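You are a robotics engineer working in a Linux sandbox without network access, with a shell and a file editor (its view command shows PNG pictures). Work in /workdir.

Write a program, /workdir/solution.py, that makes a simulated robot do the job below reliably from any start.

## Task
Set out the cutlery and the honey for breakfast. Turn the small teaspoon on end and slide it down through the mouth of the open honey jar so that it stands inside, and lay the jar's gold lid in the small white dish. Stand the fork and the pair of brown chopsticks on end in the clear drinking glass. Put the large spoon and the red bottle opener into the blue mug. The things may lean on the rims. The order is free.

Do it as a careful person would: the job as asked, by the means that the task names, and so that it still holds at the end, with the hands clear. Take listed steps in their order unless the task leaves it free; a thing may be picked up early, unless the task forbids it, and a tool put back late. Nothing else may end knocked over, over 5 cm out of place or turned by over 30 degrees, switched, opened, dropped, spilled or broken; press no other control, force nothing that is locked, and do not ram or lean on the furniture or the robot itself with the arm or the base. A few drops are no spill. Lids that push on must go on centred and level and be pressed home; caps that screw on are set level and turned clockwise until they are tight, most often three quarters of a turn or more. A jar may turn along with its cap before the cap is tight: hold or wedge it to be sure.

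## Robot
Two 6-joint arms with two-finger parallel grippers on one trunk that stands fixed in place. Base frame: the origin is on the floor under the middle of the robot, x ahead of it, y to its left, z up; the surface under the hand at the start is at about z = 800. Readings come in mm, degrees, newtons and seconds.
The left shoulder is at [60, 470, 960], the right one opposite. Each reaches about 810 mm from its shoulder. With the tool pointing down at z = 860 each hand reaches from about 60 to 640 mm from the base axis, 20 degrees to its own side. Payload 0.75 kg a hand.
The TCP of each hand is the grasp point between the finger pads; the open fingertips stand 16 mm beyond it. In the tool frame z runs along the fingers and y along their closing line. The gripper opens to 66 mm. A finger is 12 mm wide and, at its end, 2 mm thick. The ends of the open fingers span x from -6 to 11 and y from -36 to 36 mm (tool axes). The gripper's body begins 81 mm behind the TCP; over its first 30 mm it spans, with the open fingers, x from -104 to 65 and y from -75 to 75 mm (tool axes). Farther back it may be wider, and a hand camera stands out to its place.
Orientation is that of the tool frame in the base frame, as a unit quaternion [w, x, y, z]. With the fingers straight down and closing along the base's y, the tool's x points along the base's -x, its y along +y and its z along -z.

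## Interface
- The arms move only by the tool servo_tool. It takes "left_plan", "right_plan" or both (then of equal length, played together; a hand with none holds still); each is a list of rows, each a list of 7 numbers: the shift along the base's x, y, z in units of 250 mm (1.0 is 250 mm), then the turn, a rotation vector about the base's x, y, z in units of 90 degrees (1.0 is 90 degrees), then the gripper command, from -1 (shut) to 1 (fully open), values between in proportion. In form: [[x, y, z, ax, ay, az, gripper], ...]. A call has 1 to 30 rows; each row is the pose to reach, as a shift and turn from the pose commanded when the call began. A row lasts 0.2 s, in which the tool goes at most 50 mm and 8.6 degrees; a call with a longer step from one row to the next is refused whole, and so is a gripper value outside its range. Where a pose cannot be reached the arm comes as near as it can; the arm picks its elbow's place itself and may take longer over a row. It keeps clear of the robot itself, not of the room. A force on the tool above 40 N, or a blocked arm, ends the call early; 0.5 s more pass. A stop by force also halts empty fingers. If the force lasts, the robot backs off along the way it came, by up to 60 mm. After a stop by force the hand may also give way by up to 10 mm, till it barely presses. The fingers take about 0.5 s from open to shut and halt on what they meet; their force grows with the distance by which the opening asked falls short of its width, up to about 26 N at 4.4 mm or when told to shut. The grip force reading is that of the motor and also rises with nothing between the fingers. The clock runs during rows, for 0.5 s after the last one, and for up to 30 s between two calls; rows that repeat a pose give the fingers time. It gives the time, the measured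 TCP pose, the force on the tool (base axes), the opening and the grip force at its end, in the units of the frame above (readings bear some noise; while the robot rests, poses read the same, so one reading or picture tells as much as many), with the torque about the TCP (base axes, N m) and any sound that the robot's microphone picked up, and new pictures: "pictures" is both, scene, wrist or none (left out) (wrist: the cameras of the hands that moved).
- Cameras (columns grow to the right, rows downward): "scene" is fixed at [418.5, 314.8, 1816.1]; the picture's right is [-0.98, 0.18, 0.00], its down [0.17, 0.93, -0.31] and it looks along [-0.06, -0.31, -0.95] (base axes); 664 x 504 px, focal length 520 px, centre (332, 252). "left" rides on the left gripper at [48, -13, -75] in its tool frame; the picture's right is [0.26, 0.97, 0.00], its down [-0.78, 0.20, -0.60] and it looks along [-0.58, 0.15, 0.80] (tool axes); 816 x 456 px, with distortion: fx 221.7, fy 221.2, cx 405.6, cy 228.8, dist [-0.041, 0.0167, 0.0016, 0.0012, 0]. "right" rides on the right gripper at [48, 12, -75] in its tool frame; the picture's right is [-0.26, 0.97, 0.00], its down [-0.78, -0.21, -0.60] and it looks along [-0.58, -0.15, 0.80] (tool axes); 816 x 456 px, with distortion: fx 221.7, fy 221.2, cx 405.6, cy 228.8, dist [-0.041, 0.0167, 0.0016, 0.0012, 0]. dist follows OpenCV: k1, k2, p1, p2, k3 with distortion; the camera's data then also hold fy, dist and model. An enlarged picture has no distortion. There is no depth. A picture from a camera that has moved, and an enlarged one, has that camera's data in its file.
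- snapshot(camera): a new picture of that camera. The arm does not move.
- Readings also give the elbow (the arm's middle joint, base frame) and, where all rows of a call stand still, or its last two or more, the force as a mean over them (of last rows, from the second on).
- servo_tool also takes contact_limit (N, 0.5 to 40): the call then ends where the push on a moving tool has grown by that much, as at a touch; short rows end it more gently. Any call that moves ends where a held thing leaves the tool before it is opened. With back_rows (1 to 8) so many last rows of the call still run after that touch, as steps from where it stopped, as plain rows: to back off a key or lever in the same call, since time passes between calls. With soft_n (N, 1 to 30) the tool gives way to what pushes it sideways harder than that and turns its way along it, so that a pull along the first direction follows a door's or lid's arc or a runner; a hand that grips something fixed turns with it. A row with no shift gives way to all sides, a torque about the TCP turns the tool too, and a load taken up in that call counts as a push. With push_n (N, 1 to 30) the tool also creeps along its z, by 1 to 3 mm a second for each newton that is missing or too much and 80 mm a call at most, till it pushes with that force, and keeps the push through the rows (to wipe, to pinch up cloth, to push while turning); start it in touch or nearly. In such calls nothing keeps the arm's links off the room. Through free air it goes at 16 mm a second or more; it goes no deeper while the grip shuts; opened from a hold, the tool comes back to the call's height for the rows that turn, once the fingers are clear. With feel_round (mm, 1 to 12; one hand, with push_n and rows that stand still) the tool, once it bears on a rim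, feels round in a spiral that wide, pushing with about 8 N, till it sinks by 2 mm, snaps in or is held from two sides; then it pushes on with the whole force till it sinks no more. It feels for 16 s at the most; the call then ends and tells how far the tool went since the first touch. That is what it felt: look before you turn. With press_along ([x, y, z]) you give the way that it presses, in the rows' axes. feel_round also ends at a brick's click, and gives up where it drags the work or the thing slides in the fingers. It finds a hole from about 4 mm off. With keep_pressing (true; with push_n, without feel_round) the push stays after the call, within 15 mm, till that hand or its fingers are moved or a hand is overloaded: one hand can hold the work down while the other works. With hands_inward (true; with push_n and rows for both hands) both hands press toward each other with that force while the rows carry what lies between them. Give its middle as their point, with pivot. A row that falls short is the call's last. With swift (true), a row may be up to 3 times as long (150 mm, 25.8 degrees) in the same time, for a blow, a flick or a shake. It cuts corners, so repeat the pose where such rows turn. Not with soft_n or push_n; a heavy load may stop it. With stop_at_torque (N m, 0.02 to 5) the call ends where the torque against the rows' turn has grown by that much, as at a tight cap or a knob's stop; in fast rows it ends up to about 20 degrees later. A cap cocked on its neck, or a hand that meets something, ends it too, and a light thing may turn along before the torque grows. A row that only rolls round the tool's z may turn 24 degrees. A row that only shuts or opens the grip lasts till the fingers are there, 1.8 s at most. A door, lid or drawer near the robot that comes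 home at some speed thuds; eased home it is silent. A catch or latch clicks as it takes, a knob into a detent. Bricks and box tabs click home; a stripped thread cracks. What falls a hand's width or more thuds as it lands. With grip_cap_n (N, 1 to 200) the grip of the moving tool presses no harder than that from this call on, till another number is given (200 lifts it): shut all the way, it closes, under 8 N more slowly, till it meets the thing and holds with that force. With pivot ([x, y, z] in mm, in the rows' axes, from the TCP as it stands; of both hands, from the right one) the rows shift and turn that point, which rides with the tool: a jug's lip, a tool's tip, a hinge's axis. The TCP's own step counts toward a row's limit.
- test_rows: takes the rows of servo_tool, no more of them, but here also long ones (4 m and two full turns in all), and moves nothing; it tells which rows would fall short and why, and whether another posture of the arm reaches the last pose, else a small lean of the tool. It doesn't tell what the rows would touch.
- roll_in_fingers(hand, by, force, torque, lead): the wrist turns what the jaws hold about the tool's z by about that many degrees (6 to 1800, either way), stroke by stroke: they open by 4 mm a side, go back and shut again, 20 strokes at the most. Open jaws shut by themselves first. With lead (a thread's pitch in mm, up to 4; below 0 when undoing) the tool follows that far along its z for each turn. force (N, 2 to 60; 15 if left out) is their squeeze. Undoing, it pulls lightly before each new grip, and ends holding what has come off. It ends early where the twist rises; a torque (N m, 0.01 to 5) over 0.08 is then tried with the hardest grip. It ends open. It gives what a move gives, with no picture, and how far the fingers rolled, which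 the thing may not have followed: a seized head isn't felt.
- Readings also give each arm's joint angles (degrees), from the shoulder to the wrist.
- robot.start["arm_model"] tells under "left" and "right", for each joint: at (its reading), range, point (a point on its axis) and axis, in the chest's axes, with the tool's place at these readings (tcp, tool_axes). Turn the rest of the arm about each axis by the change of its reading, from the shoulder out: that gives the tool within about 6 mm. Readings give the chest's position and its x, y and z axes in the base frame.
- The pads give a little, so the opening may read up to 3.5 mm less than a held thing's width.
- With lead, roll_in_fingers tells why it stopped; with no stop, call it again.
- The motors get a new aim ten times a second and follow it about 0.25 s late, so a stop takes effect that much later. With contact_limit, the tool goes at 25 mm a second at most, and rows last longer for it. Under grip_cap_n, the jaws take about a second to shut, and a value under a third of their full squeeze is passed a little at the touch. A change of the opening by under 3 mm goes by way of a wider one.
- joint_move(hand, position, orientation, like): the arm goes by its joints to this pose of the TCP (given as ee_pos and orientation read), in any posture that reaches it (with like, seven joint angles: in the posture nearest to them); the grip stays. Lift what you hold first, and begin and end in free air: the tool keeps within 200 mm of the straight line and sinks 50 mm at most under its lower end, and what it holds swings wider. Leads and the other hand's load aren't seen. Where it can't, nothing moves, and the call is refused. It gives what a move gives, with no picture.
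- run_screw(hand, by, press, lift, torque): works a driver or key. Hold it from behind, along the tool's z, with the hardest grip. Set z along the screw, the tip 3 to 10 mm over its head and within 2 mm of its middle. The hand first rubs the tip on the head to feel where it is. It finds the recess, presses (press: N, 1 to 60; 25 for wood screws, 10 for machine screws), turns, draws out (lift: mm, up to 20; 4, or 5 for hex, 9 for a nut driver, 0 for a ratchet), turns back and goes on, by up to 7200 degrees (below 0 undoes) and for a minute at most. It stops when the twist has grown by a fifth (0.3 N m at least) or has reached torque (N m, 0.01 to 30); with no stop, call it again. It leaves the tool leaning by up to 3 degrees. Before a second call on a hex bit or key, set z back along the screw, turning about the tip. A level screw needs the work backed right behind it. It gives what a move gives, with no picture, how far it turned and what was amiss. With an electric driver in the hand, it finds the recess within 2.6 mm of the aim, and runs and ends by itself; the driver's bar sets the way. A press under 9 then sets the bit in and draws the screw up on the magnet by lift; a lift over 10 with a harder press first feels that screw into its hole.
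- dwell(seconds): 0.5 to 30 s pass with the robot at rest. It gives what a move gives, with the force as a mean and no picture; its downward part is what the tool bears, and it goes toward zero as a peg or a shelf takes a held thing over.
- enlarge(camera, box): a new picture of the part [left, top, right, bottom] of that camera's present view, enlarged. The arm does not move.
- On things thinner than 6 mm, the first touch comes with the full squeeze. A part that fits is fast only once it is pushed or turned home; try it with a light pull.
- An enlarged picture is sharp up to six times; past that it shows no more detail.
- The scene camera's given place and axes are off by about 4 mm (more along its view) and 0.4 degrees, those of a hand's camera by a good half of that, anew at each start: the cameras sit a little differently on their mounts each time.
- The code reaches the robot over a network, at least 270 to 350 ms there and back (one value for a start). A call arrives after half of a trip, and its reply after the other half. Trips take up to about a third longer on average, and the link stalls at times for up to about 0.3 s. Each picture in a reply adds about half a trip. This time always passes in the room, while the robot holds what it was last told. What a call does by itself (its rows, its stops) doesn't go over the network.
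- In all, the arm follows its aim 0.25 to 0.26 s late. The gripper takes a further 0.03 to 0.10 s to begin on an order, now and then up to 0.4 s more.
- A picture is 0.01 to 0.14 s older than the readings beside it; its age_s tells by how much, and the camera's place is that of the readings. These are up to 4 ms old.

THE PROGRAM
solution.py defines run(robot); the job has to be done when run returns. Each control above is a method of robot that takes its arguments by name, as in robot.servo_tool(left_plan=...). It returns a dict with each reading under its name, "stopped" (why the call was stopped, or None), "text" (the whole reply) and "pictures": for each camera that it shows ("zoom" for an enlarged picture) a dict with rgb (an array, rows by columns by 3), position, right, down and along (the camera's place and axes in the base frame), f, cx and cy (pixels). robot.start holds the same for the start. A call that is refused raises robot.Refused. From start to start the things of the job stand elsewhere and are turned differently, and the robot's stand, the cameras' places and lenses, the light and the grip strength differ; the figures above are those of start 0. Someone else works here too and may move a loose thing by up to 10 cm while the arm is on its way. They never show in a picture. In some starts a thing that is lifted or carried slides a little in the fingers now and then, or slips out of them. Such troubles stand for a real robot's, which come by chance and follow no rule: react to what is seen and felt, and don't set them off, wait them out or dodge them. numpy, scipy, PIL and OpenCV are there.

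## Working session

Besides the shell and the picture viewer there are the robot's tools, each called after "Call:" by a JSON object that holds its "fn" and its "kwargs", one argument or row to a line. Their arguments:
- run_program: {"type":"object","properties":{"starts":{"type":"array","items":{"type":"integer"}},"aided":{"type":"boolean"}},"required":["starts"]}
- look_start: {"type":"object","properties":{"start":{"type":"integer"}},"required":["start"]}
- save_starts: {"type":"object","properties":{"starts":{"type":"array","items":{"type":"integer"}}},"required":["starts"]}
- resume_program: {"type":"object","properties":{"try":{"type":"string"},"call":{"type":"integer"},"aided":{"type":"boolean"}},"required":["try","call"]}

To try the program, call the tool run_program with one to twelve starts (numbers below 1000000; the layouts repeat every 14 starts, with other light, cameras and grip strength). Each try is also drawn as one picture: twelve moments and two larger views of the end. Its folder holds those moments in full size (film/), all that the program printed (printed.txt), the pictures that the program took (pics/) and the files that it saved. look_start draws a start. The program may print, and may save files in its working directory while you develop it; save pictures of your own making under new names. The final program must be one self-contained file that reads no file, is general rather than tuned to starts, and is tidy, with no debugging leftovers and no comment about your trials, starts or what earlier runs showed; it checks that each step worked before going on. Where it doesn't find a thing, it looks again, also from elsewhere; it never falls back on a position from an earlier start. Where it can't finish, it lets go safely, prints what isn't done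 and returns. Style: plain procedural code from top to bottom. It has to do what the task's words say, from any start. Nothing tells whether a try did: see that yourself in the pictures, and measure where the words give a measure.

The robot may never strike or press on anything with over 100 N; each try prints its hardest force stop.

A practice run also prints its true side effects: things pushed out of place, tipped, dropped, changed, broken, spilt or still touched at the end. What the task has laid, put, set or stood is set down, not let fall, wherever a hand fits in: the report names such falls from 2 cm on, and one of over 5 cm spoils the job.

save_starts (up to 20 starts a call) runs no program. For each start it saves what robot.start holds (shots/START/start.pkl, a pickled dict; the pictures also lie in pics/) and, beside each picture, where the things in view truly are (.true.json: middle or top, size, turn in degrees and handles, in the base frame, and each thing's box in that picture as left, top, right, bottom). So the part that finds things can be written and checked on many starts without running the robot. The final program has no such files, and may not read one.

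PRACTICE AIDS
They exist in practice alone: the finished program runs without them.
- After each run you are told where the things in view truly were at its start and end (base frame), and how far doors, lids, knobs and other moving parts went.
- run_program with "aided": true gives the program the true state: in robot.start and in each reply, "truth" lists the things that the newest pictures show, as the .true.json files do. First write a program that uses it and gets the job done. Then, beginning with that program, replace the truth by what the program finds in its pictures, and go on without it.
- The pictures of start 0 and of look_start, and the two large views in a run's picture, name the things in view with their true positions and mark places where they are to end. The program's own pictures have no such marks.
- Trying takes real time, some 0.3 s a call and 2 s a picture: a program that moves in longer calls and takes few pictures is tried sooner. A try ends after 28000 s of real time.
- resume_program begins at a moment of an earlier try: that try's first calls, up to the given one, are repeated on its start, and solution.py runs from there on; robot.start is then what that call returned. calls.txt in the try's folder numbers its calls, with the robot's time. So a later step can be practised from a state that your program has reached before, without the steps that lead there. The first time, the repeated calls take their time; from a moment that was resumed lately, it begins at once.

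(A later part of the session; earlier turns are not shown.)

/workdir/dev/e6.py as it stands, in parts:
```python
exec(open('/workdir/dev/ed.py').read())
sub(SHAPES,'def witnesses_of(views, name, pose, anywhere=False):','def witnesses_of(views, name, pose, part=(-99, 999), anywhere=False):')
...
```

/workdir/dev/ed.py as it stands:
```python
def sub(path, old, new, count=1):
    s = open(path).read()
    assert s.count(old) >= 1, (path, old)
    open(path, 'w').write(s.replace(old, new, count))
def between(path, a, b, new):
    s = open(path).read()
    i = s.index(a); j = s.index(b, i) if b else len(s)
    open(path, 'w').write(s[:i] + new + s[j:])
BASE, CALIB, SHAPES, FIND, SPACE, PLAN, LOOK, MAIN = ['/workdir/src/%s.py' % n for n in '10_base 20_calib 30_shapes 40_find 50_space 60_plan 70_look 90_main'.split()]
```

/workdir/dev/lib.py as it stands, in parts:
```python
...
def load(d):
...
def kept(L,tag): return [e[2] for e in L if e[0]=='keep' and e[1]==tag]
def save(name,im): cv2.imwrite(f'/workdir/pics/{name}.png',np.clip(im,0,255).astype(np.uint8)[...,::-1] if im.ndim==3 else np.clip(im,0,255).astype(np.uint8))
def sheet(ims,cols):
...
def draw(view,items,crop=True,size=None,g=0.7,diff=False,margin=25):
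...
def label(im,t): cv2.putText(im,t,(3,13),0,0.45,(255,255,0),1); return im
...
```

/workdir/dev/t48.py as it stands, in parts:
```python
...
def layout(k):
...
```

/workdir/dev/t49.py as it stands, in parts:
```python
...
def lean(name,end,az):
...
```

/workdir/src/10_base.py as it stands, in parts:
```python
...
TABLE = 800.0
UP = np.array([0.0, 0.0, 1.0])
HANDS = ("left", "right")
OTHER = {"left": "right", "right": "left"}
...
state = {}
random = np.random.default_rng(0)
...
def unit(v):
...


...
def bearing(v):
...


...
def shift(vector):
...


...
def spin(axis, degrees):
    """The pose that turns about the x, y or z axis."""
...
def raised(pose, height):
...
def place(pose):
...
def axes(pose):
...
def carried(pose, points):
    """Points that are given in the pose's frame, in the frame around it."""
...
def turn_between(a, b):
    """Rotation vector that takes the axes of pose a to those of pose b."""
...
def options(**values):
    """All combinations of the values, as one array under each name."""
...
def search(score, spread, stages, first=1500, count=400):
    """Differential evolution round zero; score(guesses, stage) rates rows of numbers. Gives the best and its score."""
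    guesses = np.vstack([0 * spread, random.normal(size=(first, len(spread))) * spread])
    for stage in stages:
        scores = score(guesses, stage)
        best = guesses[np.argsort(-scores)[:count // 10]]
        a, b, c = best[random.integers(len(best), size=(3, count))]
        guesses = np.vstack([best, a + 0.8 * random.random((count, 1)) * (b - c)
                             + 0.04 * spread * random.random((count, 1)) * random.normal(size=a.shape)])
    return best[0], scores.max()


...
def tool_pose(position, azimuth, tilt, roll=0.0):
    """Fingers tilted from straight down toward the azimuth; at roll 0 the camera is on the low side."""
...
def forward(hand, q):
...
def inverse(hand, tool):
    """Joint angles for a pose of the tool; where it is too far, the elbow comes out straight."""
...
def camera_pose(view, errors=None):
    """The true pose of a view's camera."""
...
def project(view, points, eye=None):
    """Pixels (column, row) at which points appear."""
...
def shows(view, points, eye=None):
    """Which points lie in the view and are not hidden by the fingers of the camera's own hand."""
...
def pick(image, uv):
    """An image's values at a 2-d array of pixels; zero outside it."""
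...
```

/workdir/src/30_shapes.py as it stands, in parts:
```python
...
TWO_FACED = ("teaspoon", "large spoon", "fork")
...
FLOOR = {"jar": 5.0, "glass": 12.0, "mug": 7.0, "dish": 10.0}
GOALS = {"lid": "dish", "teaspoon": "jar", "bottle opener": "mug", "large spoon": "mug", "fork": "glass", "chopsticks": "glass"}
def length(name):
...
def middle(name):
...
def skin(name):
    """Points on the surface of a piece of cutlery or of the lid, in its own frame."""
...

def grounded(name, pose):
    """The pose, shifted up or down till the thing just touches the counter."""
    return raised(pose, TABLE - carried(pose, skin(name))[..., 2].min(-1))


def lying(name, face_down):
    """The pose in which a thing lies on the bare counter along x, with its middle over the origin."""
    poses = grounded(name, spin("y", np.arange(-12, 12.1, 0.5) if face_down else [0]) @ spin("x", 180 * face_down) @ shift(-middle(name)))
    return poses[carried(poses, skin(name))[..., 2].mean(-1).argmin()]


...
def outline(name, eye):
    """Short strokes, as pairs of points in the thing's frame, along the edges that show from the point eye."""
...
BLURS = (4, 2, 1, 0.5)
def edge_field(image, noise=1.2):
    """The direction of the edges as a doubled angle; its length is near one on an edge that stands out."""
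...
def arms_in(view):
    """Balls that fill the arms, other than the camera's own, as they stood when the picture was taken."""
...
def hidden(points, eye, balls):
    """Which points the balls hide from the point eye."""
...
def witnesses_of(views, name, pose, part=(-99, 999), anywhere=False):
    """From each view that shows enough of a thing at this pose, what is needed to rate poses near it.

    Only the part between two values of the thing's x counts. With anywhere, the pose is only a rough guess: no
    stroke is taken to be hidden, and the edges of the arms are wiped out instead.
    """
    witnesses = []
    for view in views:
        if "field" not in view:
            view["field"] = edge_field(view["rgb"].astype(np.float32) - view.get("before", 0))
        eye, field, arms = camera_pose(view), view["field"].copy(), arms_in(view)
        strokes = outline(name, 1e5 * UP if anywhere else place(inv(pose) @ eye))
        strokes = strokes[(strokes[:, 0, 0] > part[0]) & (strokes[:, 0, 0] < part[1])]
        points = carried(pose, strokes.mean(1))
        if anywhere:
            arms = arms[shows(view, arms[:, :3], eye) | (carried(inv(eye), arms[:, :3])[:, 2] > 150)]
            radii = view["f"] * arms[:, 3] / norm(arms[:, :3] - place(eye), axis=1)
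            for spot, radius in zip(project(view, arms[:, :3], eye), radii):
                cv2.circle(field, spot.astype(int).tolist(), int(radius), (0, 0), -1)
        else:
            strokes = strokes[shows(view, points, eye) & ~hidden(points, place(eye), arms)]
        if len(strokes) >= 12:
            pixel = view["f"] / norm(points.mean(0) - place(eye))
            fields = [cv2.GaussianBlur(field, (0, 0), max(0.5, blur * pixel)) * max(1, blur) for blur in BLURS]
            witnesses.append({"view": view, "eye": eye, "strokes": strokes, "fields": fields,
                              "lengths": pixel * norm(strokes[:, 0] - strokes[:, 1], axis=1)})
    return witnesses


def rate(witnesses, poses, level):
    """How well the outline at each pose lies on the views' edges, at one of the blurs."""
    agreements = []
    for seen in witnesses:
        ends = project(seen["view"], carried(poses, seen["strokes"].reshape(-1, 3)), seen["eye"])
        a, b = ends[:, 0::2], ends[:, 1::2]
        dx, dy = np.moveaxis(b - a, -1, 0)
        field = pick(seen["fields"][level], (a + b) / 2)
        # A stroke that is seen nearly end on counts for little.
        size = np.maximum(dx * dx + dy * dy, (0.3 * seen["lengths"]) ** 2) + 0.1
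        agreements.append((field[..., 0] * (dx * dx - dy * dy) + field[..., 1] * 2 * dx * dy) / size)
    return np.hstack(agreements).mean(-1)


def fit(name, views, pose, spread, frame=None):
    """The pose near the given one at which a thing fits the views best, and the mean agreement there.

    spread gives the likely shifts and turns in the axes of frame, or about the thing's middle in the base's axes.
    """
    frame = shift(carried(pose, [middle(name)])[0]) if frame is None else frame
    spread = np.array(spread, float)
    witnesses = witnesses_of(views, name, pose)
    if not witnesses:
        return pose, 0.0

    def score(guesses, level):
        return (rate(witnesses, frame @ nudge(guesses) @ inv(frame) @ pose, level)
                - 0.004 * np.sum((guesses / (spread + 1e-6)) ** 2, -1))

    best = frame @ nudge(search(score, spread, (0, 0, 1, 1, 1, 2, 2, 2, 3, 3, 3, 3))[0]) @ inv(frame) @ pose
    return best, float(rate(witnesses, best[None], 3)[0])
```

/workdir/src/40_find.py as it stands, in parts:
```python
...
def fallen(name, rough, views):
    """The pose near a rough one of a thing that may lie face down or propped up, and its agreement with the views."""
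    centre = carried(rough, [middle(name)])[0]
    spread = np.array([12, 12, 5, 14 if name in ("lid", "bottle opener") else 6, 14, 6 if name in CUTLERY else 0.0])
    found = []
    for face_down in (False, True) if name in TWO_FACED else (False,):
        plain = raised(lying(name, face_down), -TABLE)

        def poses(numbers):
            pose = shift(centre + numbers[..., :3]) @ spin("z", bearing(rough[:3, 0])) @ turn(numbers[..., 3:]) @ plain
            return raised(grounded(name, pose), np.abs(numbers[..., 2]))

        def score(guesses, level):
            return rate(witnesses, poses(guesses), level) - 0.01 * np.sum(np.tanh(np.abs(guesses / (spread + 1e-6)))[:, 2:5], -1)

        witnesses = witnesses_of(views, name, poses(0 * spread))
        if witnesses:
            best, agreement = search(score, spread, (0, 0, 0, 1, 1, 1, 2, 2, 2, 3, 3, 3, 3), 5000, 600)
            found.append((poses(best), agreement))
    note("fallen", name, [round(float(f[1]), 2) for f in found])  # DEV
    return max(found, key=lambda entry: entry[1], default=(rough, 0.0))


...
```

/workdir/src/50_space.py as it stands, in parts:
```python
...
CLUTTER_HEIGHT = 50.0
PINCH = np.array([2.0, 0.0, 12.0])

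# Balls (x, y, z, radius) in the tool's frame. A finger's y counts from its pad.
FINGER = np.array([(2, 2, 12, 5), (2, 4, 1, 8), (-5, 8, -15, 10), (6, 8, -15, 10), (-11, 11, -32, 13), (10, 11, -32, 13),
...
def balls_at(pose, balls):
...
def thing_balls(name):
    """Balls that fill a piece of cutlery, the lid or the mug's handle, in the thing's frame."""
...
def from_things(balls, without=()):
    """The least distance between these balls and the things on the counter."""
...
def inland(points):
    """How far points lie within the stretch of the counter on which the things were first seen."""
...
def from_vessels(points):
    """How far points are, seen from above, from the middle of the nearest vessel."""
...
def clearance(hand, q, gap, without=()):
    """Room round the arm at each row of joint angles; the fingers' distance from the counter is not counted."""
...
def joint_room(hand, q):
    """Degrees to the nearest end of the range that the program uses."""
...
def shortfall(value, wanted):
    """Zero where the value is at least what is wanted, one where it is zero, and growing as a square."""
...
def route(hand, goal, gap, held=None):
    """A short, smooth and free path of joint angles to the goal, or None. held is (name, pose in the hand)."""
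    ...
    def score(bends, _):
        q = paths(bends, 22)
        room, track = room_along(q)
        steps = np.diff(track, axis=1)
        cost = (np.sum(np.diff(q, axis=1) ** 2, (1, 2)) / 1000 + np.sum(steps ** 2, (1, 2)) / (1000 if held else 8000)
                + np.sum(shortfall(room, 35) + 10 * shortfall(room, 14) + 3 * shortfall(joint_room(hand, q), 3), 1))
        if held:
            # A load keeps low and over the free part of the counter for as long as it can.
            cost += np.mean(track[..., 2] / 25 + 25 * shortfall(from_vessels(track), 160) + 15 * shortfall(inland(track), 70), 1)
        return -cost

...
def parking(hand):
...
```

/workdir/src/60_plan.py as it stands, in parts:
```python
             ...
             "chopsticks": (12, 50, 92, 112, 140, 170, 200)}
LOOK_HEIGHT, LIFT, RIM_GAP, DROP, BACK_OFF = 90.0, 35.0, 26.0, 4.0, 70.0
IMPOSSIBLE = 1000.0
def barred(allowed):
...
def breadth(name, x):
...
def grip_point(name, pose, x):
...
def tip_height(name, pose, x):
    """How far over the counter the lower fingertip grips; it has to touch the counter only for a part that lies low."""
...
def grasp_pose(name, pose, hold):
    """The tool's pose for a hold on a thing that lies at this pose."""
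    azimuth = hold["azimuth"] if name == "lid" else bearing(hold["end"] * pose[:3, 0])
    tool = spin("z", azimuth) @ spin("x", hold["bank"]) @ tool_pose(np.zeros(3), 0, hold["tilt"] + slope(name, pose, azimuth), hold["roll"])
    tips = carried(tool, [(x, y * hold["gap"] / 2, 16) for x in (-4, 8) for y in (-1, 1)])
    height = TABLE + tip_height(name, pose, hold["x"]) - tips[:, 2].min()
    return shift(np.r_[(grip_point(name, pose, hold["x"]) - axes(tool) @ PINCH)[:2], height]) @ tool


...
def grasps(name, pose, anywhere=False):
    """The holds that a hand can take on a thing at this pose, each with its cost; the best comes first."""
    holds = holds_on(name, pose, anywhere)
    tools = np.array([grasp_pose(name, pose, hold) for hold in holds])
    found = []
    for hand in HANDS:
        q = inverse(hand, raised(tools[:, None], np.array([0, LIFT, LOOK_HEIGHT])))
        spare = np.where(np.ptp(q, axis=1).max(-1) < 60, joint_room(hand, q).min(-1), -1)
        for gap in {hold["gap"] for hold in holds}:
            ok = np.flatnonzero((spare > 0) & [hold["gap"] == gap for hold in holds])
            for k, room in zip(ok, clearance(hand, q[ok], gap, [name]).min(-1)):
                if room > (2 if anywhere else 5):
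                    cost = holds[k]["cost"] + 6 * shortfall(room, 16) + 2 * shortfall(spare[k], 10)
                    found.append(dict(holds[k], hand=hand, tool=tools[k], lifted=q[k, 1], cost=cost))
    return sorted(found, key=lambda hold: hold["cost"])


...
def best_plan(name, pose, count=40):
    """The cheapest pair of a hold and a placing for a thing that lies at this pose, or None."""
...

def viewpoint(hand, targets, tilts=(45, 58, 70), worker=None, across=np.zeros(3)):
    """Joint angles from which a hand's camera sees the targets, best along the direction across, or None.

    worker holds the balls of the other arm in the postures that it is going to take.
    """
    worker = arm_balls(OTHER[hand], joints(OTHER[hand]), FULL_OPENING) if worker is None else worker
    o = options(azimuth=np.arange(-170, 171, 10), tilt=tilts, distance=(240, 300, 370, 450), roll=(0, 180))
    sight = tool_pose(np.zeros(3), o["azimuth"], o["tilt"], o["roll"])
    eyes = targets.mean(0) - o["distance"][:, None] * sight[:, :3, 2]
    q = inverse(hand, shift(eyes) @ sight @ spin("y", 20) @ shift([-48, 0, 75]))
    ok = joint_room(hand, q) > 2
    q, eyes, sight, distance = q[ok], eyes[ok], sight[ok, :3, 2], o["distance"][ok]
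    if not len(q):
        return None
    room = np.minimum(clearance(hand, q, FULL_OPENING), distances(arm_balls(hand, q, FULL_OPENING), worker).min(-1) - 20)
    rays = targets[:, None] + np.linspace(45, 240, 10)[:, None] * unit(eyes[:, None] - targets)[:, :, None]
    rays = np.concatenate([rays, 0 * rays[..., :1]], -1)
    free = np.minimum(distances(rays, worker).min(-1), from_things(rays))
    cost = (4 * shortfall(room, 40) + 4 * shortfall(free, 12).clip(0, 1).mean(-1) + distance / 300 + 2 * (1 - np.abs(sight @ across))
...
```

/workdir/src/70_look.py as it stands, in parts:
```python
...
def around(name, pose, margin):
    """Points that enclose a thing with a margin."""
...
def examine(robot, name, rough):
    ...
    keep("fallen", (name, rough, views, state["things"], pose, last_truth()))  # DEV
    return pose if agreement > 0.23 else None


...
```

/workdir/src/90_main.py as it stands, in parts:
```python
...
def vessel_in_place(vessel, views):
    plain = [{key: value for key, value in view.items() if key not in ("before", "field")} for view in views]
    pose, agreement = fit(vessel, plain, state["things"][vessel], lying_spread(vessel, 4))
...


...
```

View /workdir/runs/014_start43/film.png

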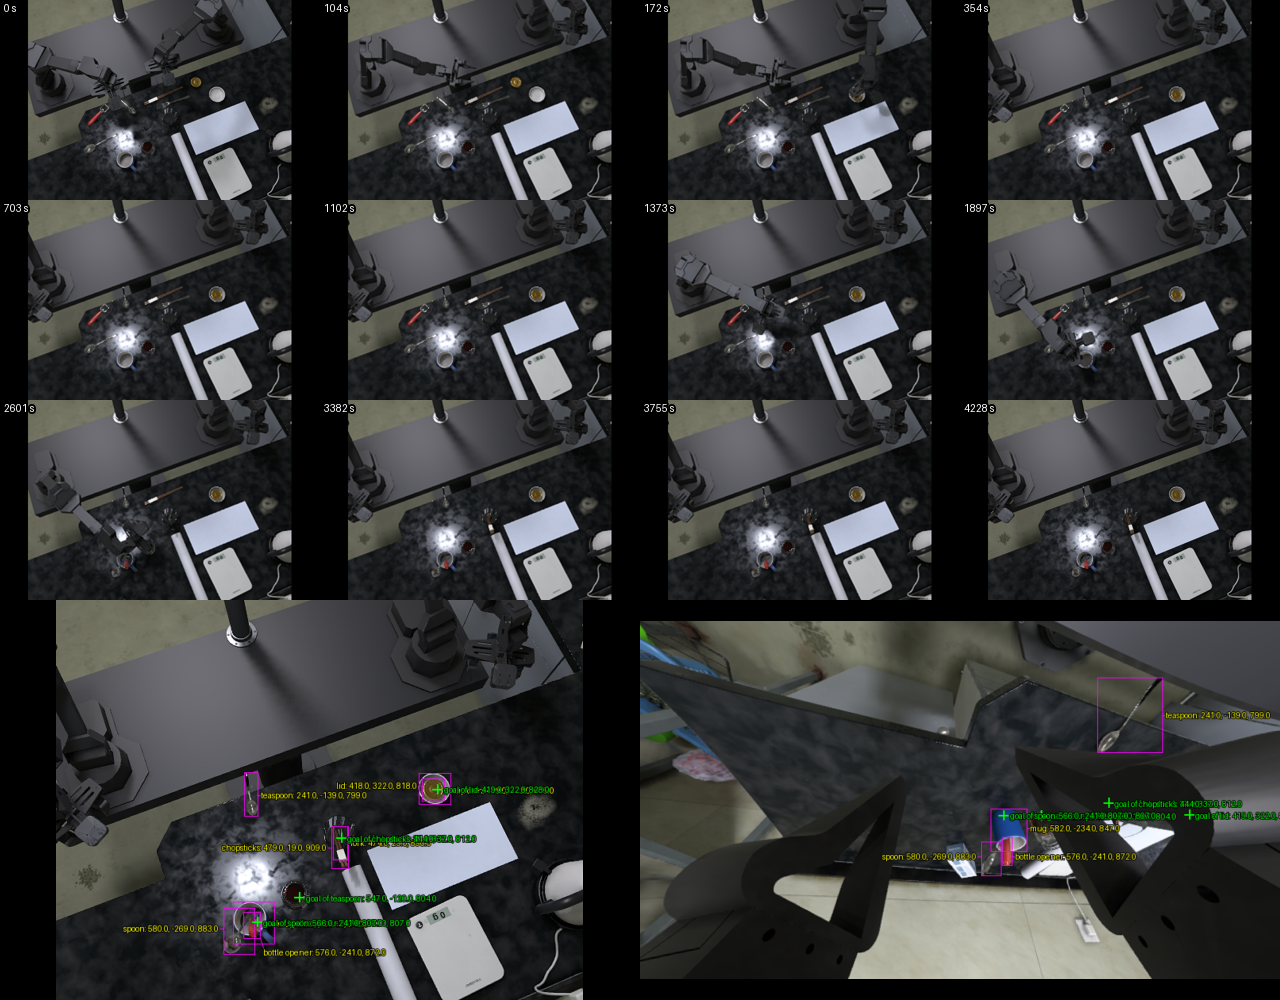

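```bash
cd /workdir && cat > dev/t66.py <<'E'
exec(open('/workdir/dev/lib.py').read())
def load_until(d,N):
    f=open(f'/workdir/runs/{d}/log.pkl','rb'); out=[]; ims={}; n=0
    def un(o):
        if isinstance(o,dict): return {k:un(v) for k,v in o.items()}
        if isinstance(o,(list,tuple)): return type(o)(un(v) for v in o)
        return ims[int(o[7:])] if isinstance(o,str) and o.startswith('@image ') else o
    while n<=N:
        e=pickle.load(f)
        if e[0]=='image': ims[e[1]]=e[2]
        else: out.append(un(e)); n+=e[0]!='keep'
    return out
L=load_until('014_start43',140); state['errors']=kept(L,'errors')[-1]; n=-1
for e in L:
    if e[0]=='keep': continue
    n+=1
    if 90<=n<=97:
        r=e[2]; print(n,e[0],r.get('t'),r.get('right_ee_pos'),len(e[1].get('right_plan',[])),[{a:b for a,b in t.items() if a in('centre','yaw','tilt','foot_top_z')} for t in r.get('truth') or [] if t['name']=='teaspoon'])
K=kept(L,'fallen'); pickle.dump((state['errors'],K[:2]),open('/workdir/dev/edge43.pk','wb'))
name,rough,views,things,pose,truth=K[0]; state['things']=things
ims=[label(draw(v,[(name,pose,(0,255,0))],size=(480,420),margin=110),v['camera']) for v in views]
save('a',sheet(ims,3))
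E
OMP_NUM_THREADS=1 python3 dev/t66.py; cat runs/014_start40/notes.txt | cut -c1-150; dmesg 2>/dev/null | tail -3
```

```text
90 servo_tool 248.7 [239.1, -170.7, 815.6] 2 [{'centre': [289.0, -149.0, 807.0], 'yaw': 25.0, 'tilt': 1, 'foot_top_z': [800.0, 814.0]}]
91 servo_tool 251.5 [239.3, -170.4, 815.9] 5 [{'centre': [288.0, -147.0, 807.0], 'yaw': 26.0, 'tilt': 4, 'foot_top_z': [799.0, 815.0]}]
92 servo_tool 254.3 [240.1, -171.3, 850.7] 6 [{'centre': [283.0, -150.0, 825.0], 'yaw': 26.0, 'tilt': 20, 'foot_top_z': [794.0, 856.0]}]
93 snapshot None None 0 [{'centre': [283.0, -150.0, 825.0], 'yaw': 26.0, 'tilt': 20, 'foot_top_z': [794.0, 856.0]}]
94 servo_tool 265.7 [277.1, -117.4, 940.2] 20 [{'centre': [241.0, -139.0, 799.0], 'yaw': -8.0, 'tilt': 13, 'foot_top_z': [778.0, 821.0]}]
95 servo_tool 271.4 [269.9, -480.0, 1058.7] 20 [{'centre': [241.0, -139.0, 799.0], 'yaw': -8.0, 'tilt': 13, 'foot_top_z': [778.0, 821.0]}]
96 servo_tool 276.9 [269.2, -480.1, 1057.9] 0 [{'centre': [241.0, -139.0, 799.0], 'yaw': -8.0, 'tilt': 13, 'foot_top_z': [778.0, 821.0]}]
97 enlarge None None 0 [{'centre': [241.0, -139.0, 799.0], 'yaw': -8.0, 'tilt': 13, 'foot_top_z': [778.0, 821.0]}]
[38 t=78 w=345]  calibrated [189, 203, 206, 52, 118, 187, 135, 138, 205, 142, 155, 70] [ 0.5  0.1  0.1 -1.6 -3.6  0.7] [ 0.4  0.2 -0.3 -1.2 -2.6  4.5]
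[38 t=78 w=381]      lid [(0.51, 0.55)]
[38 t=78 w=393]      mug [(0.56, 0.45)]
[38 t=78 w=407]      dish [(0.53, 0.4)]
[38 t=78 w=430]      bottle opener [(0.39, 0.3)]
[38 t=78 w=451]      jar [(0.31, 0.34)]
```

View /workdir/pics/a.png

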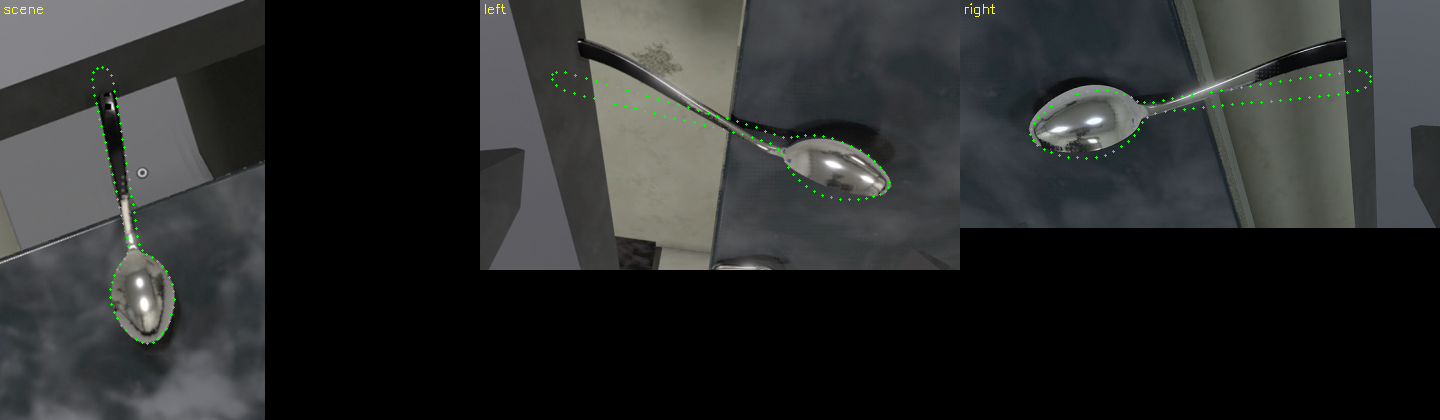

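```bash
cd /workdir && cat > dev/t67.py <<'E'
import pickle,sys,re,numpy as np
NAMES={'teaspoon':'teaspoon','large spoon':'spoon','fork':'fork','bottle opener':'bottle opener','chopsticks':'chopsticks','lid':'lid'}
for d in sys.argv[1:]:
    try: f=open(f'/workdir/runs/{d}/log.pkl','rb'); notes=open(f'/workdir/runs/{d}/notes.txt').read().splitlines()
    except Exception: continue
    C=[]
    while True:
        try: e=pickle.load(f)
        except Exception: break
        if isinstance(e,list): break
        if e[0] in('image','keep'): continue
        r=e[2] if isinstance(e[2],dict) else {}
        C.append(({k:v for k,v in r.items() if k not in('pictures','text')},e[0],e[1]))
    name=None; ev=[]
    for k,l in enumerate(notes):
        n=int(l[1:].split()[0]); m=re.search(r"\]  (lid|teaspoon|bottle opener|large spoon|fork|chopsticks) (no plan )?(\{.*\})",l)
        if m: name=m[1]; hold=eval(m[3],{'np':np})
        if ']  shut ' in l and name:
            h=hold['hand']; T=lambda i:([t for t in C[i][0].get('truth') or [] if t['name']==NAMES[name] and 'centre' in t] or [None])[0]
            if n+1>=len(C) or not T(n) or not T(n+1): continue
            sw=T(n+1)['tilt']-T(n)['tilt']; out=None
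            for i in range(n+1,min(n+28,len(C))):
                r=C[i][0]
                if h+'_opening' not in r or h+'_plan' not in C[i][2]: continue
                if C[i][2][h+'_plan'][-1][6]>-0.99: break
                if r[h+'_opening']<0.7 or 'left the tool' in (r.get('stopped') or ''): out=(i-n,round(r['t']-C[n][0]['t']),round(r[h+'_ee_pos'][2]-800),round(np.linalg.norm(np.subtract(r[h+'_ee_pos'],C[n][0][h+'_ee_pos'])[:2])),T(i) and round(np.linalg.norm(np.subtract(T(i)['centre'],T(n)['centre'])[:2])),T(i) and T(i)['tilt']); break
            ev.append('%s%s%s'%(name[:3],'' if abs(sw)<6 else ' SW%d'%sw,'' if not out else ' OUT(call+%d %ds z%d far%d fell%s t%s)'%out)+(' [x%d t%d r%d b%d o%.1f]'%(hold['x'],hold['tilt'],hold['roll'],hold['bank'],C[n][0][h+'_opening']) if out or abs(sw)>=6 else ''))
    print(d[2:].replace('_start','/'),'; '.join(ev))
E
OMP_NUM_THREADS=1 python3 dev/t67.py $(ls runs | grep '^0\(08\|09\|10\|13\|14\)')
```

```text
8/2 Traceback (most recent call last):
  File "/workdir/dev/t67.py", line 16, in <module>
    n=int(l[1:].split()[0]); m=re.search(r"\]  (lid|teaspoon|bottle opener|large spoon|fork|chopsticks) (no plan )?(\{.*\})",l)
ValueError: invalid literal for int() with base 10: '['
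```

```bash
cd /workdir && sed -i "s/        n=int(l\[1:\].split()\[0\]); m=/        if not re.match(r'\\\\[\\\\d+ t=',l): continue\n        n=int(l[1:].split()[0]); m=/" dev/t67.py && OMP_NUM_THREADS=1 python3 dev/t67.py $(ls runs | grep '^0\(09\|10\|13\|14\)')
```

```text
9/14 
9/15 
9/24 
0/16 lid; tea; bot SW16 OUT(call+1 3s z57 far2 fell2 t18) [x30 t14 r0 b0 o21.8]; bot; lar SW14 [x114 t-3 r0 b0 o2.9]; lar; for; cho
0/18 lid; tea; bot; lar; for; cho
0/19 lid; tea; bot SW14 OUT(call+3 8s z157 far83 fell51 t0) [x30 t14 r0 b0 o21.5]; bot; lar; for; cho
0/20 lid; tea; bot; lar; for; cho
0/21 lid; tea; bot; lar; for; cho
0/22 lid; tea; bot; lar; for; cho
0/23 lid; tea OUT(call+3 10s z232 far117 fell211 t162) [x18 t-3 r180 b0 o7.8]; tea; bot; lar; for; cho OUT(call+3 8s z128 far76 fell36 t0) [x112 t14 r180 b0 o10.9]; cho
0/31 lid; tea; tea; bot; lar; for; cho
3/25 lid; tea; bot; lar; for; cho
3/26 lid; tea; bot; lar; for; cho
3/27 lid; tea SW13 [x27 t14 r0 b0 o7.4]; tea; bot; lar; for; cho
3/28 lid; tea; tea; bot; lar OUT(call+1 2s z54 far3 fell4 t0) [x54 t14 r0 b0 o9.5]; lar; for; cho
3/29 lid; tea; bot; lar; for; cho
3/30 lid; tea; bot; lar SW24 [x112 t6 r0 b0 o3.7]; lar; for; cho; cho
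3/32 lid; tea; bot; lar OUT(call+3 10s z106 far15 fell28 t0) [x112 t14 r180 b0 o5.3]; lar; for; cho
3/33 lid; tea; bot OUT(call+3 9s z134 far62 fell23 t0) [x30 t14 r0 b0 o21.4]; bot; lar; for OUT(call+1 3s z58 far2 fell3 t0) [x84 t14 r0 b0 o7.1]; for; cho
4/34 
4/35 
4/36 lid; tea; bot; lar; for; cho
4/37 
4/38 
4/39 
4/40 
4/41 
4/42 
4/43 lid; tea SW16 OUT(call+3 14s z140 far65 fell48 t13) [x18 t6 r180 b0 o8.2]; bot; lar; for; cho; tea
4/44 lid; tea; bot; lar; for; cho
4/45 
```

```bash
cd /workdir && sed -i "s/D\['views'\]/D['looks']/g" dev/t68.py && OMP_NUM_THREADS=1 python3 dev/t68.py
```

```text
bare (10, 11)
imports (82, 82)
dict_keys(['tiles', 'looks', 'errors', 'truth']) (103, 103)
calib (195, 170) 16
top (220, 177)
lid (220, 178) (309, 309) 0.0 1.5
mug (309, 309) (310, 311) 0.0 0.7
dish (310, 311) (310, 311) 0.0 0.5
bottle opener (310, 311) (389, 342) 0.7 2.2
jar (389, 342) (405, 313) 0.1 1.6
glass (405, 313) (411, 319) 0.1 1.6
chopsticks (411, 319) (411, 337) 0.8 4.2
large spoon (411, 337) (411, 348) 1.0 3.2
fork (411, 348) (411, 316) 0.9 7.2
teaspoon (411, 316) (421, 340) 0.8 3.2
```

```bash
cd /workdir && python3 - <<'E'
exec(open('/workdir/dev/ed.py').read())
sub(BASE,'''        scores = score(guesses, stage)
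''','''        scores = np.concatenate([score(part, stage) for part in np.array_split(guesses, len(guesses) // 500 + 1)])
''')
between(SHAPES,'    witnesses = []\n    for view in views:','def fit(','''    witnesses = []
    for view in views:
        eye, arms = camera_pose(view), arms_in(view)
        strokes = outline(name, 1e5 * UP if anywhere else place(inv(pose) @ eye))
        strokes = strokes[(strokes[:, 0, 0] > part[0]) & (strokes[:, 0, 0] < part[1])]
        points = carried(pose, strokes.mean(1))
        if not anywhere:
            strokes = strokes[shows(view, points, eye) & ~hidden(points, place(eye), arms)]
        if len(strokes) < 12:
            continue
        field = edge_field(view["rgb"].astype(np.float32) - view.get("before", 0))
        if anywhere:
            arms = arms[shows(view, arms[:, :3], eye) | (carried(inv(eye), arms[:, :3])[:, 2] > 150)]
            radii = view["f"] * arms[:, 3] / norm(arms[:, :3] - place(eye), axis=1)
            for spot, radius in zip(project(view, arms[:, :3], eye), radii):
                cv2.circle(field, spot.astype(int).tolist(), int(radius), (0, 0), -1)
        witnesses.append({"view": view, "eye": eye, "strokes": strokes, "field": field, "level": None,
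                          "pixel": view["f"] / norm(points.mean(0) - place(eye))})
    return witnesses


def rate(witnesses, poses, level):
    """How well the outline at each pose lies on the views' edges, at one of the blurs."""
    agreements, blur = [], BLURS[level]
    for seen in witnesses:
        if seen["level"] != level:
            seen.update(level=level, blurred=cv2.GaussianBlur(seen["field"], (0, 0), max(0.5, blur * seen["pixel"])) * max(1, blur))
        ends = project(seen["view"], carried(poses, seen["strokes"].reshape(-1, 3)), seen["eye"])
        a, b = ends[:, 0::2], ends[:, 1::2]
        dx, dy = np.moveaxis(b - a, -1, 0)
        field = pick(seen["blurred"], (a + b) / 2)
        # A stroke that is seen nearly end on counts for little.
        least = 0.3 * seen["pixel"] * norm(seen["strokes"][:, 0] - seen["strokes"][:, 1], axis=1)
        size = np.maximum(dx * dx + dy * dy, least ** 2) + 0.1
        agreements.append((field[..., 0] * (dx * dx - dy * dy) + field[..., 1] * 2 * dx * dy) / size)
    return np.hstack(agreements).mean(-1)


''')
sub(MAIN,'if key not in ("before", "field")}','if key != "before"}')
E
OMP_NUM_THREADS=1 python3 dev/t68.py
```

```text
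bare (10, 11)
imports (81, 81)
dict_keys(['tiles', 'looks', 'errors', 'truth']) (102, 102)
calib (166, 138) 15
top (225, 144)
lid (225, 154) (225, 139) 0.0 0.8
mug (225, 155) (225, 139) 0.0 0.9
dish (225, 155) (225, 150) 0.0 0.7
bottle opener (225, 163) (227, 162) 0.6 2.4
jar (227, 139) (234, 139) 0.1 2.2
glass (234, 163) (235, 139) 0.1 2.1
chopsticks (235, 139) (235, 139) 0.7 4.3
large spoon (235, 139) (235, 139) 0.9 3.4
fork (235, 139) (235, 149) 0.9 10.6
teaspoon (235, 149) (243, 139) 0.8 4.8
```

```bash
cd /workdir && cat > dev/t69.py <<'E'
src=open('/workdir/dev/t49.py').read()
exec(src.split('rng=np.random.default_rng(0)\n')[0])
import os
def set_hand(h,tool):
    x,y,z,w=Rotation.from_matrix(axes(tool)).as_quat(); state['reply'][h+'_ee_pos']=place(tool); state['reply'][h+'_orientation']=[w,x,y,z]
cache='/workdir/dev/plans.pk'
if not os.path.exists(cache):
  P=[]
  for k in range(14):
    T=layout(k); state['things']=dict(T); state['done']=[]
    if any(n not in T for n in list(FLOOR)+list(GOALS)): print(k,'lacks'); continue
    spots=np.vstack([around(n,p,0) for n,p in T.items()])[:,:2]
    for n in GOALS:
        p=best_plan(n,T[n])
        if p: P.append((k,n,dict(state['things']),(spots.min(0),spots.max(0)),p))
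        state['things'][n]=lean(n,p['hold']['end'] if p else 1,bearing(p['way']['down'][:3,2]) if p else 0) if n!='lid' else raised(T['dish'],11)
        state['done'].append(n)
  pickle.dump(P,open(cache,'wb'))
P=pickle.load(open(cache,'rb')); R=[]
for k,n,things,stretch,p in P[int(sys.argv[1])::2]:
    state['things'],state['stretch']=things,stretch; h=p['hold']['hand']
    set_hand(OTHER[h],parking(OTHER[h])); set_hand(h,raised(p['hold']['tool'],LIFT)); ih=inv(p['hold']['tool'])@things[n]
    t=time.process_time(); q=route(h,p['way']['joints'][0],5,(n,ih))
    if q is None: print(k,n,'no route'); continue
    tools=forward(h,q); tcp=place(tools); c=carried(tools@ih,[middle(n)])[:,0]
    w=np.maximum(norm(np.diff(tcp,axis=0),axis=1)/30,norm(turn_between(tools[:-1],tools[1:]),axis=1)/6)/0.8*0.2
    H=c[:,2]-TABLE; sig=10+0.3*H; from scipy.stats import norm as N
    edge=N.cdf(-(np.minimum(tcp[:,0],c[:,0])-stretch[0][0])/sig); ves=N.cdf(-(from_vessels(c)-60)/sig)
    R.append((w.sum(),(edge[1:]*w).sum(),(ves[1:]*w).sum(),(H[1:]*w).sum()/w.sum(),clearance(h,q,5,[n]).min(),time.process_time()-t))
    if R[-1][1]>0.5 and len(sys.argv)>2: print(k,n,np.array(R[-1]),'x-edge',(np.minimum(tcp[:,0],c[:,0])-stretch[0][0])[::17].round(),'H',H[::17].round())
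np.set_printoptions(precision=2); print('time edge vessel height room cpu',np.mean(R,0),'max',np.max(R,0),len(R))
E
OMP_NUM_THREADS=1 python3 dev/t69.py 0 v > /tmp/a.txt 2>&1;  OMP_NUM_THREADS=1 python3 dev/t69.py 1 v > /tmp/b.txt 2>&1; cat /tmp/a.txt /tmp/b.txt | cut -c1-200
```

```text
time edge vessel height room cpu [  4.82   0.05   0.94 114.24  51.19   1.35] max [  8.56   0.42   1.82 159.94  95.14   2.18] 41
4 chopsticks [  5.9   0.5   0.7 114.1  82.3   1.3] x-edge [ 39.  46.  42.  37.  49.  87. 144. 202.] H [ 39.  49.  76. 113. 147. 171. 195. 232.]
time edge vessel height room cpu [  4.9    0.06   0.99 116.43  54.38   1.41] max [  8.36   0.51   2.38 173.26  98.09   2.25] 40
```

```bash
cd /workdir && python3 - <<'E'
exec(open('/workdir/dev/ed.py').read())
sub(SPACE,'''            cost += np.mean(track[..., 2] / 25 + 25 * shortfall(from_vessels(track), 160) + 15 * shortfall(inland(track), 70), 1)
''','''            height, margin = track[..., 2] - TABLE, np.minimum(inland(track), inland(place(forward(hand, q))))
            cost += np.mean(height / 20 + 25 * shortfall(from_vessels(track), 160) + 60 * shortfall(margin, np.minimum(height, 130)), 1)
''')
E
OMP_NUM_THREADS=1 python3 dev/t69.py 0 v > /tmp/a.txt 2>&1 &  OMP_NUM_THREADS=1 python3 dev/t69.py 1 v > /tmp/b.txt 2>&1; wait; cat /tmp/a.txt /tmp/b.txt | cut -c1-200
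```

```text
time edge vessel height room cpu [  4.78   0.02   0.94 111.79  50.97   1.48] max [  8.62   0.16   1.82 165.05  95.65   2.57] 41
time edge vessel height room cpu [  4.75   0.02   1.03 117.52  54.63   1.5 ] max [  8.19   0.11   2.46 174.88  95.29   2.01] 40
```

```bash
cd /workdir && python3 - <<'E'
exec(open('/workdir/dev/ed.py').read())
# overhang
sub(SHAPES,'''def grounded(name, pose):
    """The pose, shifted up or down till the thing just touches the counter."""
    return raised(pose, TABLE - carried(pose, skin(name))[..., 2].min(-1))
''','''def grounded(pose, points):
    """The pose, shifted up or down till the lowest of these points in its frame just touches the counter."""
    return raised(pose, TABLE - carried(pose, points)[..., 2].min(-1))
''')
sub(SHAPES,'''    poses = grounded(name, spin("y", np.arange(-12, 12.1, 0.5) if face_down else [0]) @ spin("x", 180 * face_down) @ shift(-middle(name)))
''','''    pitches = np.arange(-12, 12.1, 0.5) if face_down else [0]
    poses = grounded(spin("y", pitches) @ spin("x", 180 * face_down) @ shift(-middle(name)), skin(name))
''')
sub(FIND,'''    found = []
    for face_down in''','''    # At the border of the known stretch the counter may end, so a part that lies there may hang lower.
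    margins = inland(carried(rough, skin(name)))
    borne = skin(name)[margins >= min(30, np.median(margins))]
    found = []
    for face_down in''')
sub(FIND,'raised(grounded(name, pose), np.abs','raised(grounded(pose, borne), np.abs')
sub(FIND,'may lie face down or propped up, and its','may lie face down or at a slant, and its')
sub(LOOK,'return pose if agreement > 0.23 else None','return pose if agreement > 0.26 else None')

# sweeping
sub(PLAN,'''def viewpoint(''','''def sweeping(name):
    """How the shut fingertips can push a piece sideways to where it is easier to grip: hand, first and last pose."""
    pose = state["things"][name]
    o = options(azimuth=np.arange(0, 360, 30), tilt=(8, 22, 36), roll=np.arange(0, 360, 60))
    tools = grounded(tool_pose(np.zeros(3), o["azimuth"], o["tilt"], o["roll"]) @ shift([-2, 0, -16]), FINGERTIPS)
    best, limit = None, IMPOSSIBLE
    for x, side in zip(*options(x=length(name) * np.array([0.08, 0.2, 0.35, 0.7, 0.85]), side=(-1, 1)).values()):
        spot, pivot = (grip_point(name, pose, at) for at in (x, 0.85 * length(name) * (x < length(name) / 2)))
        push = side * unit(np.cross(UP, pose[:3, 0]))
        after = shift(pivot) @ spin("z", bearing(spot + STROKE * push - pivot) - bearing(spot - pivot)) @ shift(-pivot) @ pose
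        balls = balls_at(after, thing_balls(name))
        holds = grasps(name, after, anywhere=True)
        gain = (min([hold["cost"] for hold in holds] + [20]) + 2 * shortfall(spot[2] - TABLE, 6) - from_vessels(balls[:, :3]).mean() / 15
                + 3 * shortfall(from_things(balls, [name]), 5) + 3 * shortfall(inland(balls[:, :3]).min() + 30, 40))
        first = spot * [1, 1, 0] - (breadth(name, x) / 2 + 13) * push
        steps = shift(np.array([first + LOOK_HEIGHT * UP, first, spot * [1, 1, 0] + (STROKE - 8) * push])) @ tools[:, None]
        for hand in HANDS:
            q = inverse(hand, steps)
            for k in np.flatnonzero((joint_room(hand, q).min(-1) > 1) & (np.ptp(q, axis=1).max(-1) < 60))[None]:
                room = np.minimum(clearance(hand, q[k], 0, [name]).min(-1), clearance(hand, q[k, 1], 0) + 2)
                cost = gain + (o["tilt"][k] / 25) ** 2 + 6 * shortfall(room, 16) + barred(room > 3)
                if cost.min(initial=limit) < limit:
                    best, limit = (hand, *steps[k[cost.argmin()], 1:]), cost.min()
                    state["dev"] = x, side, after, len(holds), room[cost.argmin()], o["tilt"][k[cost.argmin()]]  # DEV
    return best


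def viewpoint(''')
sub(PLAN,'LOOK_HEIGHT, LIFT, RIM_GAP, DROP, BACK_OFF = 90.0, 35.0, 26.0, 4.0, 70.0','LOOK_HEIGHT, LIFT, RIM_GAP, DROP, BACK_OFF, STROKE = 90.0, 35.0, 26.0, 4.0, 70.0, 50.0')
sub(SPACE,'PINCH = np.array([2.0, 0.0, 12.0])\n','PINCH = np.array([2.0, 0.0, 12.0])\nFINGERTIPS = np.array([(x, y, 16.0) for x in (-4, 8) for y in (-1, 1)])\n')
sub(PLAN,'''    tips = carried(tool, [(x, y * hold["gap"] / 2, 16) for x in (-4, 8) for y in (-1, 1)])
    height = TABLE + tip_height(name, pose, hold["x"]) - tips[:, 2].min()
    return shift(np.r_[(grip_point(name, pose, hold["x"]) - axes(tool) @ PINCH)[:2], height]) @ tool
''','''    tool = shift(grip_point(name, pose, hold["x"])) @ tool @ shift(-PINCH)
    return raised(grounded(tool, FINGERTIPS * [1, hold["gap"] / 2, 1]), tip_height(name, pose, hold["x"]))
''')
E
cat > dev/t70.py <<'E'
__name__='x'
exec(open('/workdir/dev/t48.py').read())
rng=np.random.default_rng(1); name=sys.argv[1]; res=[]; tot=0
for k in range(14):
    T=layout(k)
    if any(n not in T for n in FLOOR): continue
    spots=np.vstack([around(n,p,0) for n,p in T.items()])[:,:2]; state['stretch']=spots.min(0),spots.max(0)
    state['things']={n:T[n] for n in FLOOR}; state['done']=[]; c=0
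    while c<6:
        fd=name in TWO_FACED and rng.random()<0.3
        p=shift(place(T[GOALS[name]])*[1,1,0]+np.r_[rng.normal(size=2)*55-[35,0],0])@spin('z',rng.uniform(0,360))@lying(name,fd)
        if from_things(balls_at(p,thing_balls(name)),[name])<0: continue
        c+=1; tot+=1; state['things'][name]=p
        if grasps(name,p,True): continue
        row=[]
        for i in range(3):
            t=time.process_time(); s=sweeping(name)
            if not s: row.append('none'); break
            x,side,after,n,room,tilt=state['dev']; row.append('x%d n%d room%d t%d'%(x,n,room,tilt)); state['things'][name]=after
            if n: break
        print(k,carried(p,[middle(name)])[0,:2].round(),'%.1fs'%(time.process_time()-t),*row,sep=' | ',flush=True)
print(tot)
E
OMP_NUM_THREADS=1 python3 dev/t70.py teaspoon > /tmp/a.txt 2>&1 &  OMP_NUM_THREADS=1 python3 dev/t70.py fork > /tmp/b.txt 2>&1; wait; cat /tmp/a.txt /tmp/b.txt | cut -c1-200
```

```text
0 | [543.  49.] | 1.1s | none
0 | [573. -76.] | 0.8s | none
0 | [532.  -9.] | 0.9s | x49 n4 room4 t36
1 | [ 538. -177.] | 1.1s | x119 n7 room7 t22
4 | [616. -97.] | 0.8s | none
5 | [618. -19.] | 1.6s | none
5 | [577. -71.] | 1.7s | none
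5 | [ 598. -119.] | 1.4s | none
5 | [581. -10.] | 1.4s | none
6 | [592.  39.] | 1.6s | none
6 | [ 611. -107.] | 1.4s | none
6 | [602.   6.] | 1.3s | none
6 | [567.  16.] | 1.0s | none
7 | [583.  -4.] | 1.0s | none
8 | [569.  51.] | 1.1s | none
8 | [531.  35.] | 1.2s | none
8 | [617. -62.] | 1.5s | none
8 | [660. -71.] | 1.8s | none
9 | [ 694. -143.] | 1.8s | none
9 | [599.   2.] | 1.6s | none
9 | [575. -34.] | 2.0s | none
10 | [600. 130.] | 1.5s | none
11 | [721. -74.] | 1.5s | none
11 | [ 737. -173.] | 1.4s | none
11 | [624. -46.] | 1.4s | none
11 | [599.  55.] | 1.5s | none
11 | [599.  -2.] | 1.5s | none
11 | [ 669. -145.] | 1.2s | x11 n3 room5 t22
12 | [590. -19.] | 0.9s | none
12 | [ 566. -111.] | 1.0s | x11 n23 room5 t8
12 | [ 598. -121.] | 0.9s | none
84
4 | [532.  20.] | 0.8s | none
8 | [555.  60.] | 1.0s | x166 n3 room5 t22
10 | [607. 162.] | 0.9s | none
84
```

```bash
cd /workdir && cat > dev/t71.py <<'E'
__name__='x'
exec(open('/workdir/dev/t48.py').read())
rng=np.random.default_rng(1); name='teaspoon'; N=0
for k in range(14):
    T=layout(k)
    state['things']={n:T[n] for n in FLOOR}; state['done']=[]; c=0
    while c<6:
        fd=name in TWO_FACED and rng.random()<0.3
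        p=shift(place(T[GOALS[name]])*[1,1,0]+np.r_[rng.normal(size=2)*55-[35,0],0])@spin('z',rng.uniform(0,360))@lying(name,fd)
        if from_things(balls_at(p,thing_balls(name)),[name])<0: continue
        c+=1; state['things'][name]=p
        if grasps(name,p,True): continue
        o = options(azimuth=np.arange(0, 360, 15), tilt=(0,12, 24, 36,48,60), roll=np.arange(0, 360, 30))
        tools = grounded(tool_pose(np.zeros(3), o["azimuth"], o["tilt"], o["roll"]) @ shift([-2, 0, -16]), FINGERTIPS)
        row=[]
        for x in (10,50,119):
            spot=grip_point(name,p,x)*[1,1,0]; best=(-99,0,0)
            for hand in HANDS:
                q=inverse(hand,shift(spot)@tools); ok=joint_room(hand,q)>1
                if ok.any():
                    r=clearance(hand,q[ok],0,[name]); best=max(best,(r.max(),ok.sum(),o['tilt'][ok][r.argmax()]))
            row.append('%s room%3d n%4d t%2d'%(spot[:2].round(),*best))
        print(k,place(T['jar'])[:2],*row,sep=' | ')
        N+=1
        if N>16: sys.exit()
E
OMP_NUM_THREADS=1 python3 dev/t71.py
```

```text
0 | [593. -22.] | [483.  56.] room 16 n 171 t36 | [523.  52.] room  9 n  87 t36 | [591.  43.] room -9 n 146 t36
0 | [593. -22.] | [542. -24.] room 13 n 222 t36 | [563. -59.] room  7 n 282 t36 | [ 598. -118.] room -6 n 274 t24
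0 | [593. -22.] | [512.  48.] room 14 n 122 t36 | [525.  10.] room 27 n 194 t36 | [549. -55.] room 16 n 281 t36
1 | [ 547. -120.] | [ 589. -146.] room -8 n 403 t24 | [ 555. -167.] room -4 n 849 t24 | [ 496. -202.] room 19 n1173 t24
4 | [551. -64.] | [663. -60.] room-34 n   2 t48 | [631. -85.] room-12 n 110 t36 | [ 578. -127.] room  4 n 393 t24
5 | [645. -62.] | [588. -71.] room -1 n 203 t24 | [608. -36.] room  0 n 110 t36 | [643.  23.] room-99 n   0 t 0
5 | [645. -62.] | [546. -20.] room 10 n 220 t24 | [567. -54.] room 12 n 251 t24 | [ 603. -112.] room -8 n 242 t24
5 | [645. -62.] | [577. -63.] room  6 n 236 t24 | [ 591. -100.] room -4 n 275 t24 | [ 614. -165.] room-12 n 330 t24
5 | [645. -62.] | [583.  50.] room -9 n 185 t24 | [582.  10.] room -6 n  67 t36 | [580. -59.] room  6 n 198 t24
6 | [600. -49.] | [652.  37.] room-56 n   5 t60 | [612.  38.] room-12 n 105 t36 | [543.  41.] room -1 n 261 t24
6 | [600. -49.] | [557. -80.] room  9 n 310 t24 | [593. -98.] room  7 n 275 t24 | [ 654. -130.] room-12 n 103 t36
6 | [600. -49.] | [658. -16.] room-99 n   0 t 0 | [621.  -1.] room-34 n   4 t48 | [557.  25.] room -9 n 197 t24
6 | [600. -49.] | [550. -41.] room  7 n 242 t24 | [561.  -3.] room-12 n 117 t36 | [581.  63.] room  2 n 207 t24
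7 | [522. -14.] | [544. -50.] room  0 n 281 t24 | [570. -20.] room-12 n 127 t36 | [614.  32.] room-12 n  63 t36
8 | [555. -66.] | [625.  71.] room-12 n 122 t36 | [588.  58.] room  7 n 197 t24 | [522.  35.] room -1 n 314 t12
8 | [555. -66.] | [536. -25.] room -1 n 228 t36 | [533.  15.] room -2 n 221 t24 | [526.  84.] room 12 n 460 t12
8 | [555. -66.] | [632.  -4.] room-99 n   0 t 0 | [622. -42.] room-20 n  70 t36 | [ 605. -109.] room  7 n 230 t24
```

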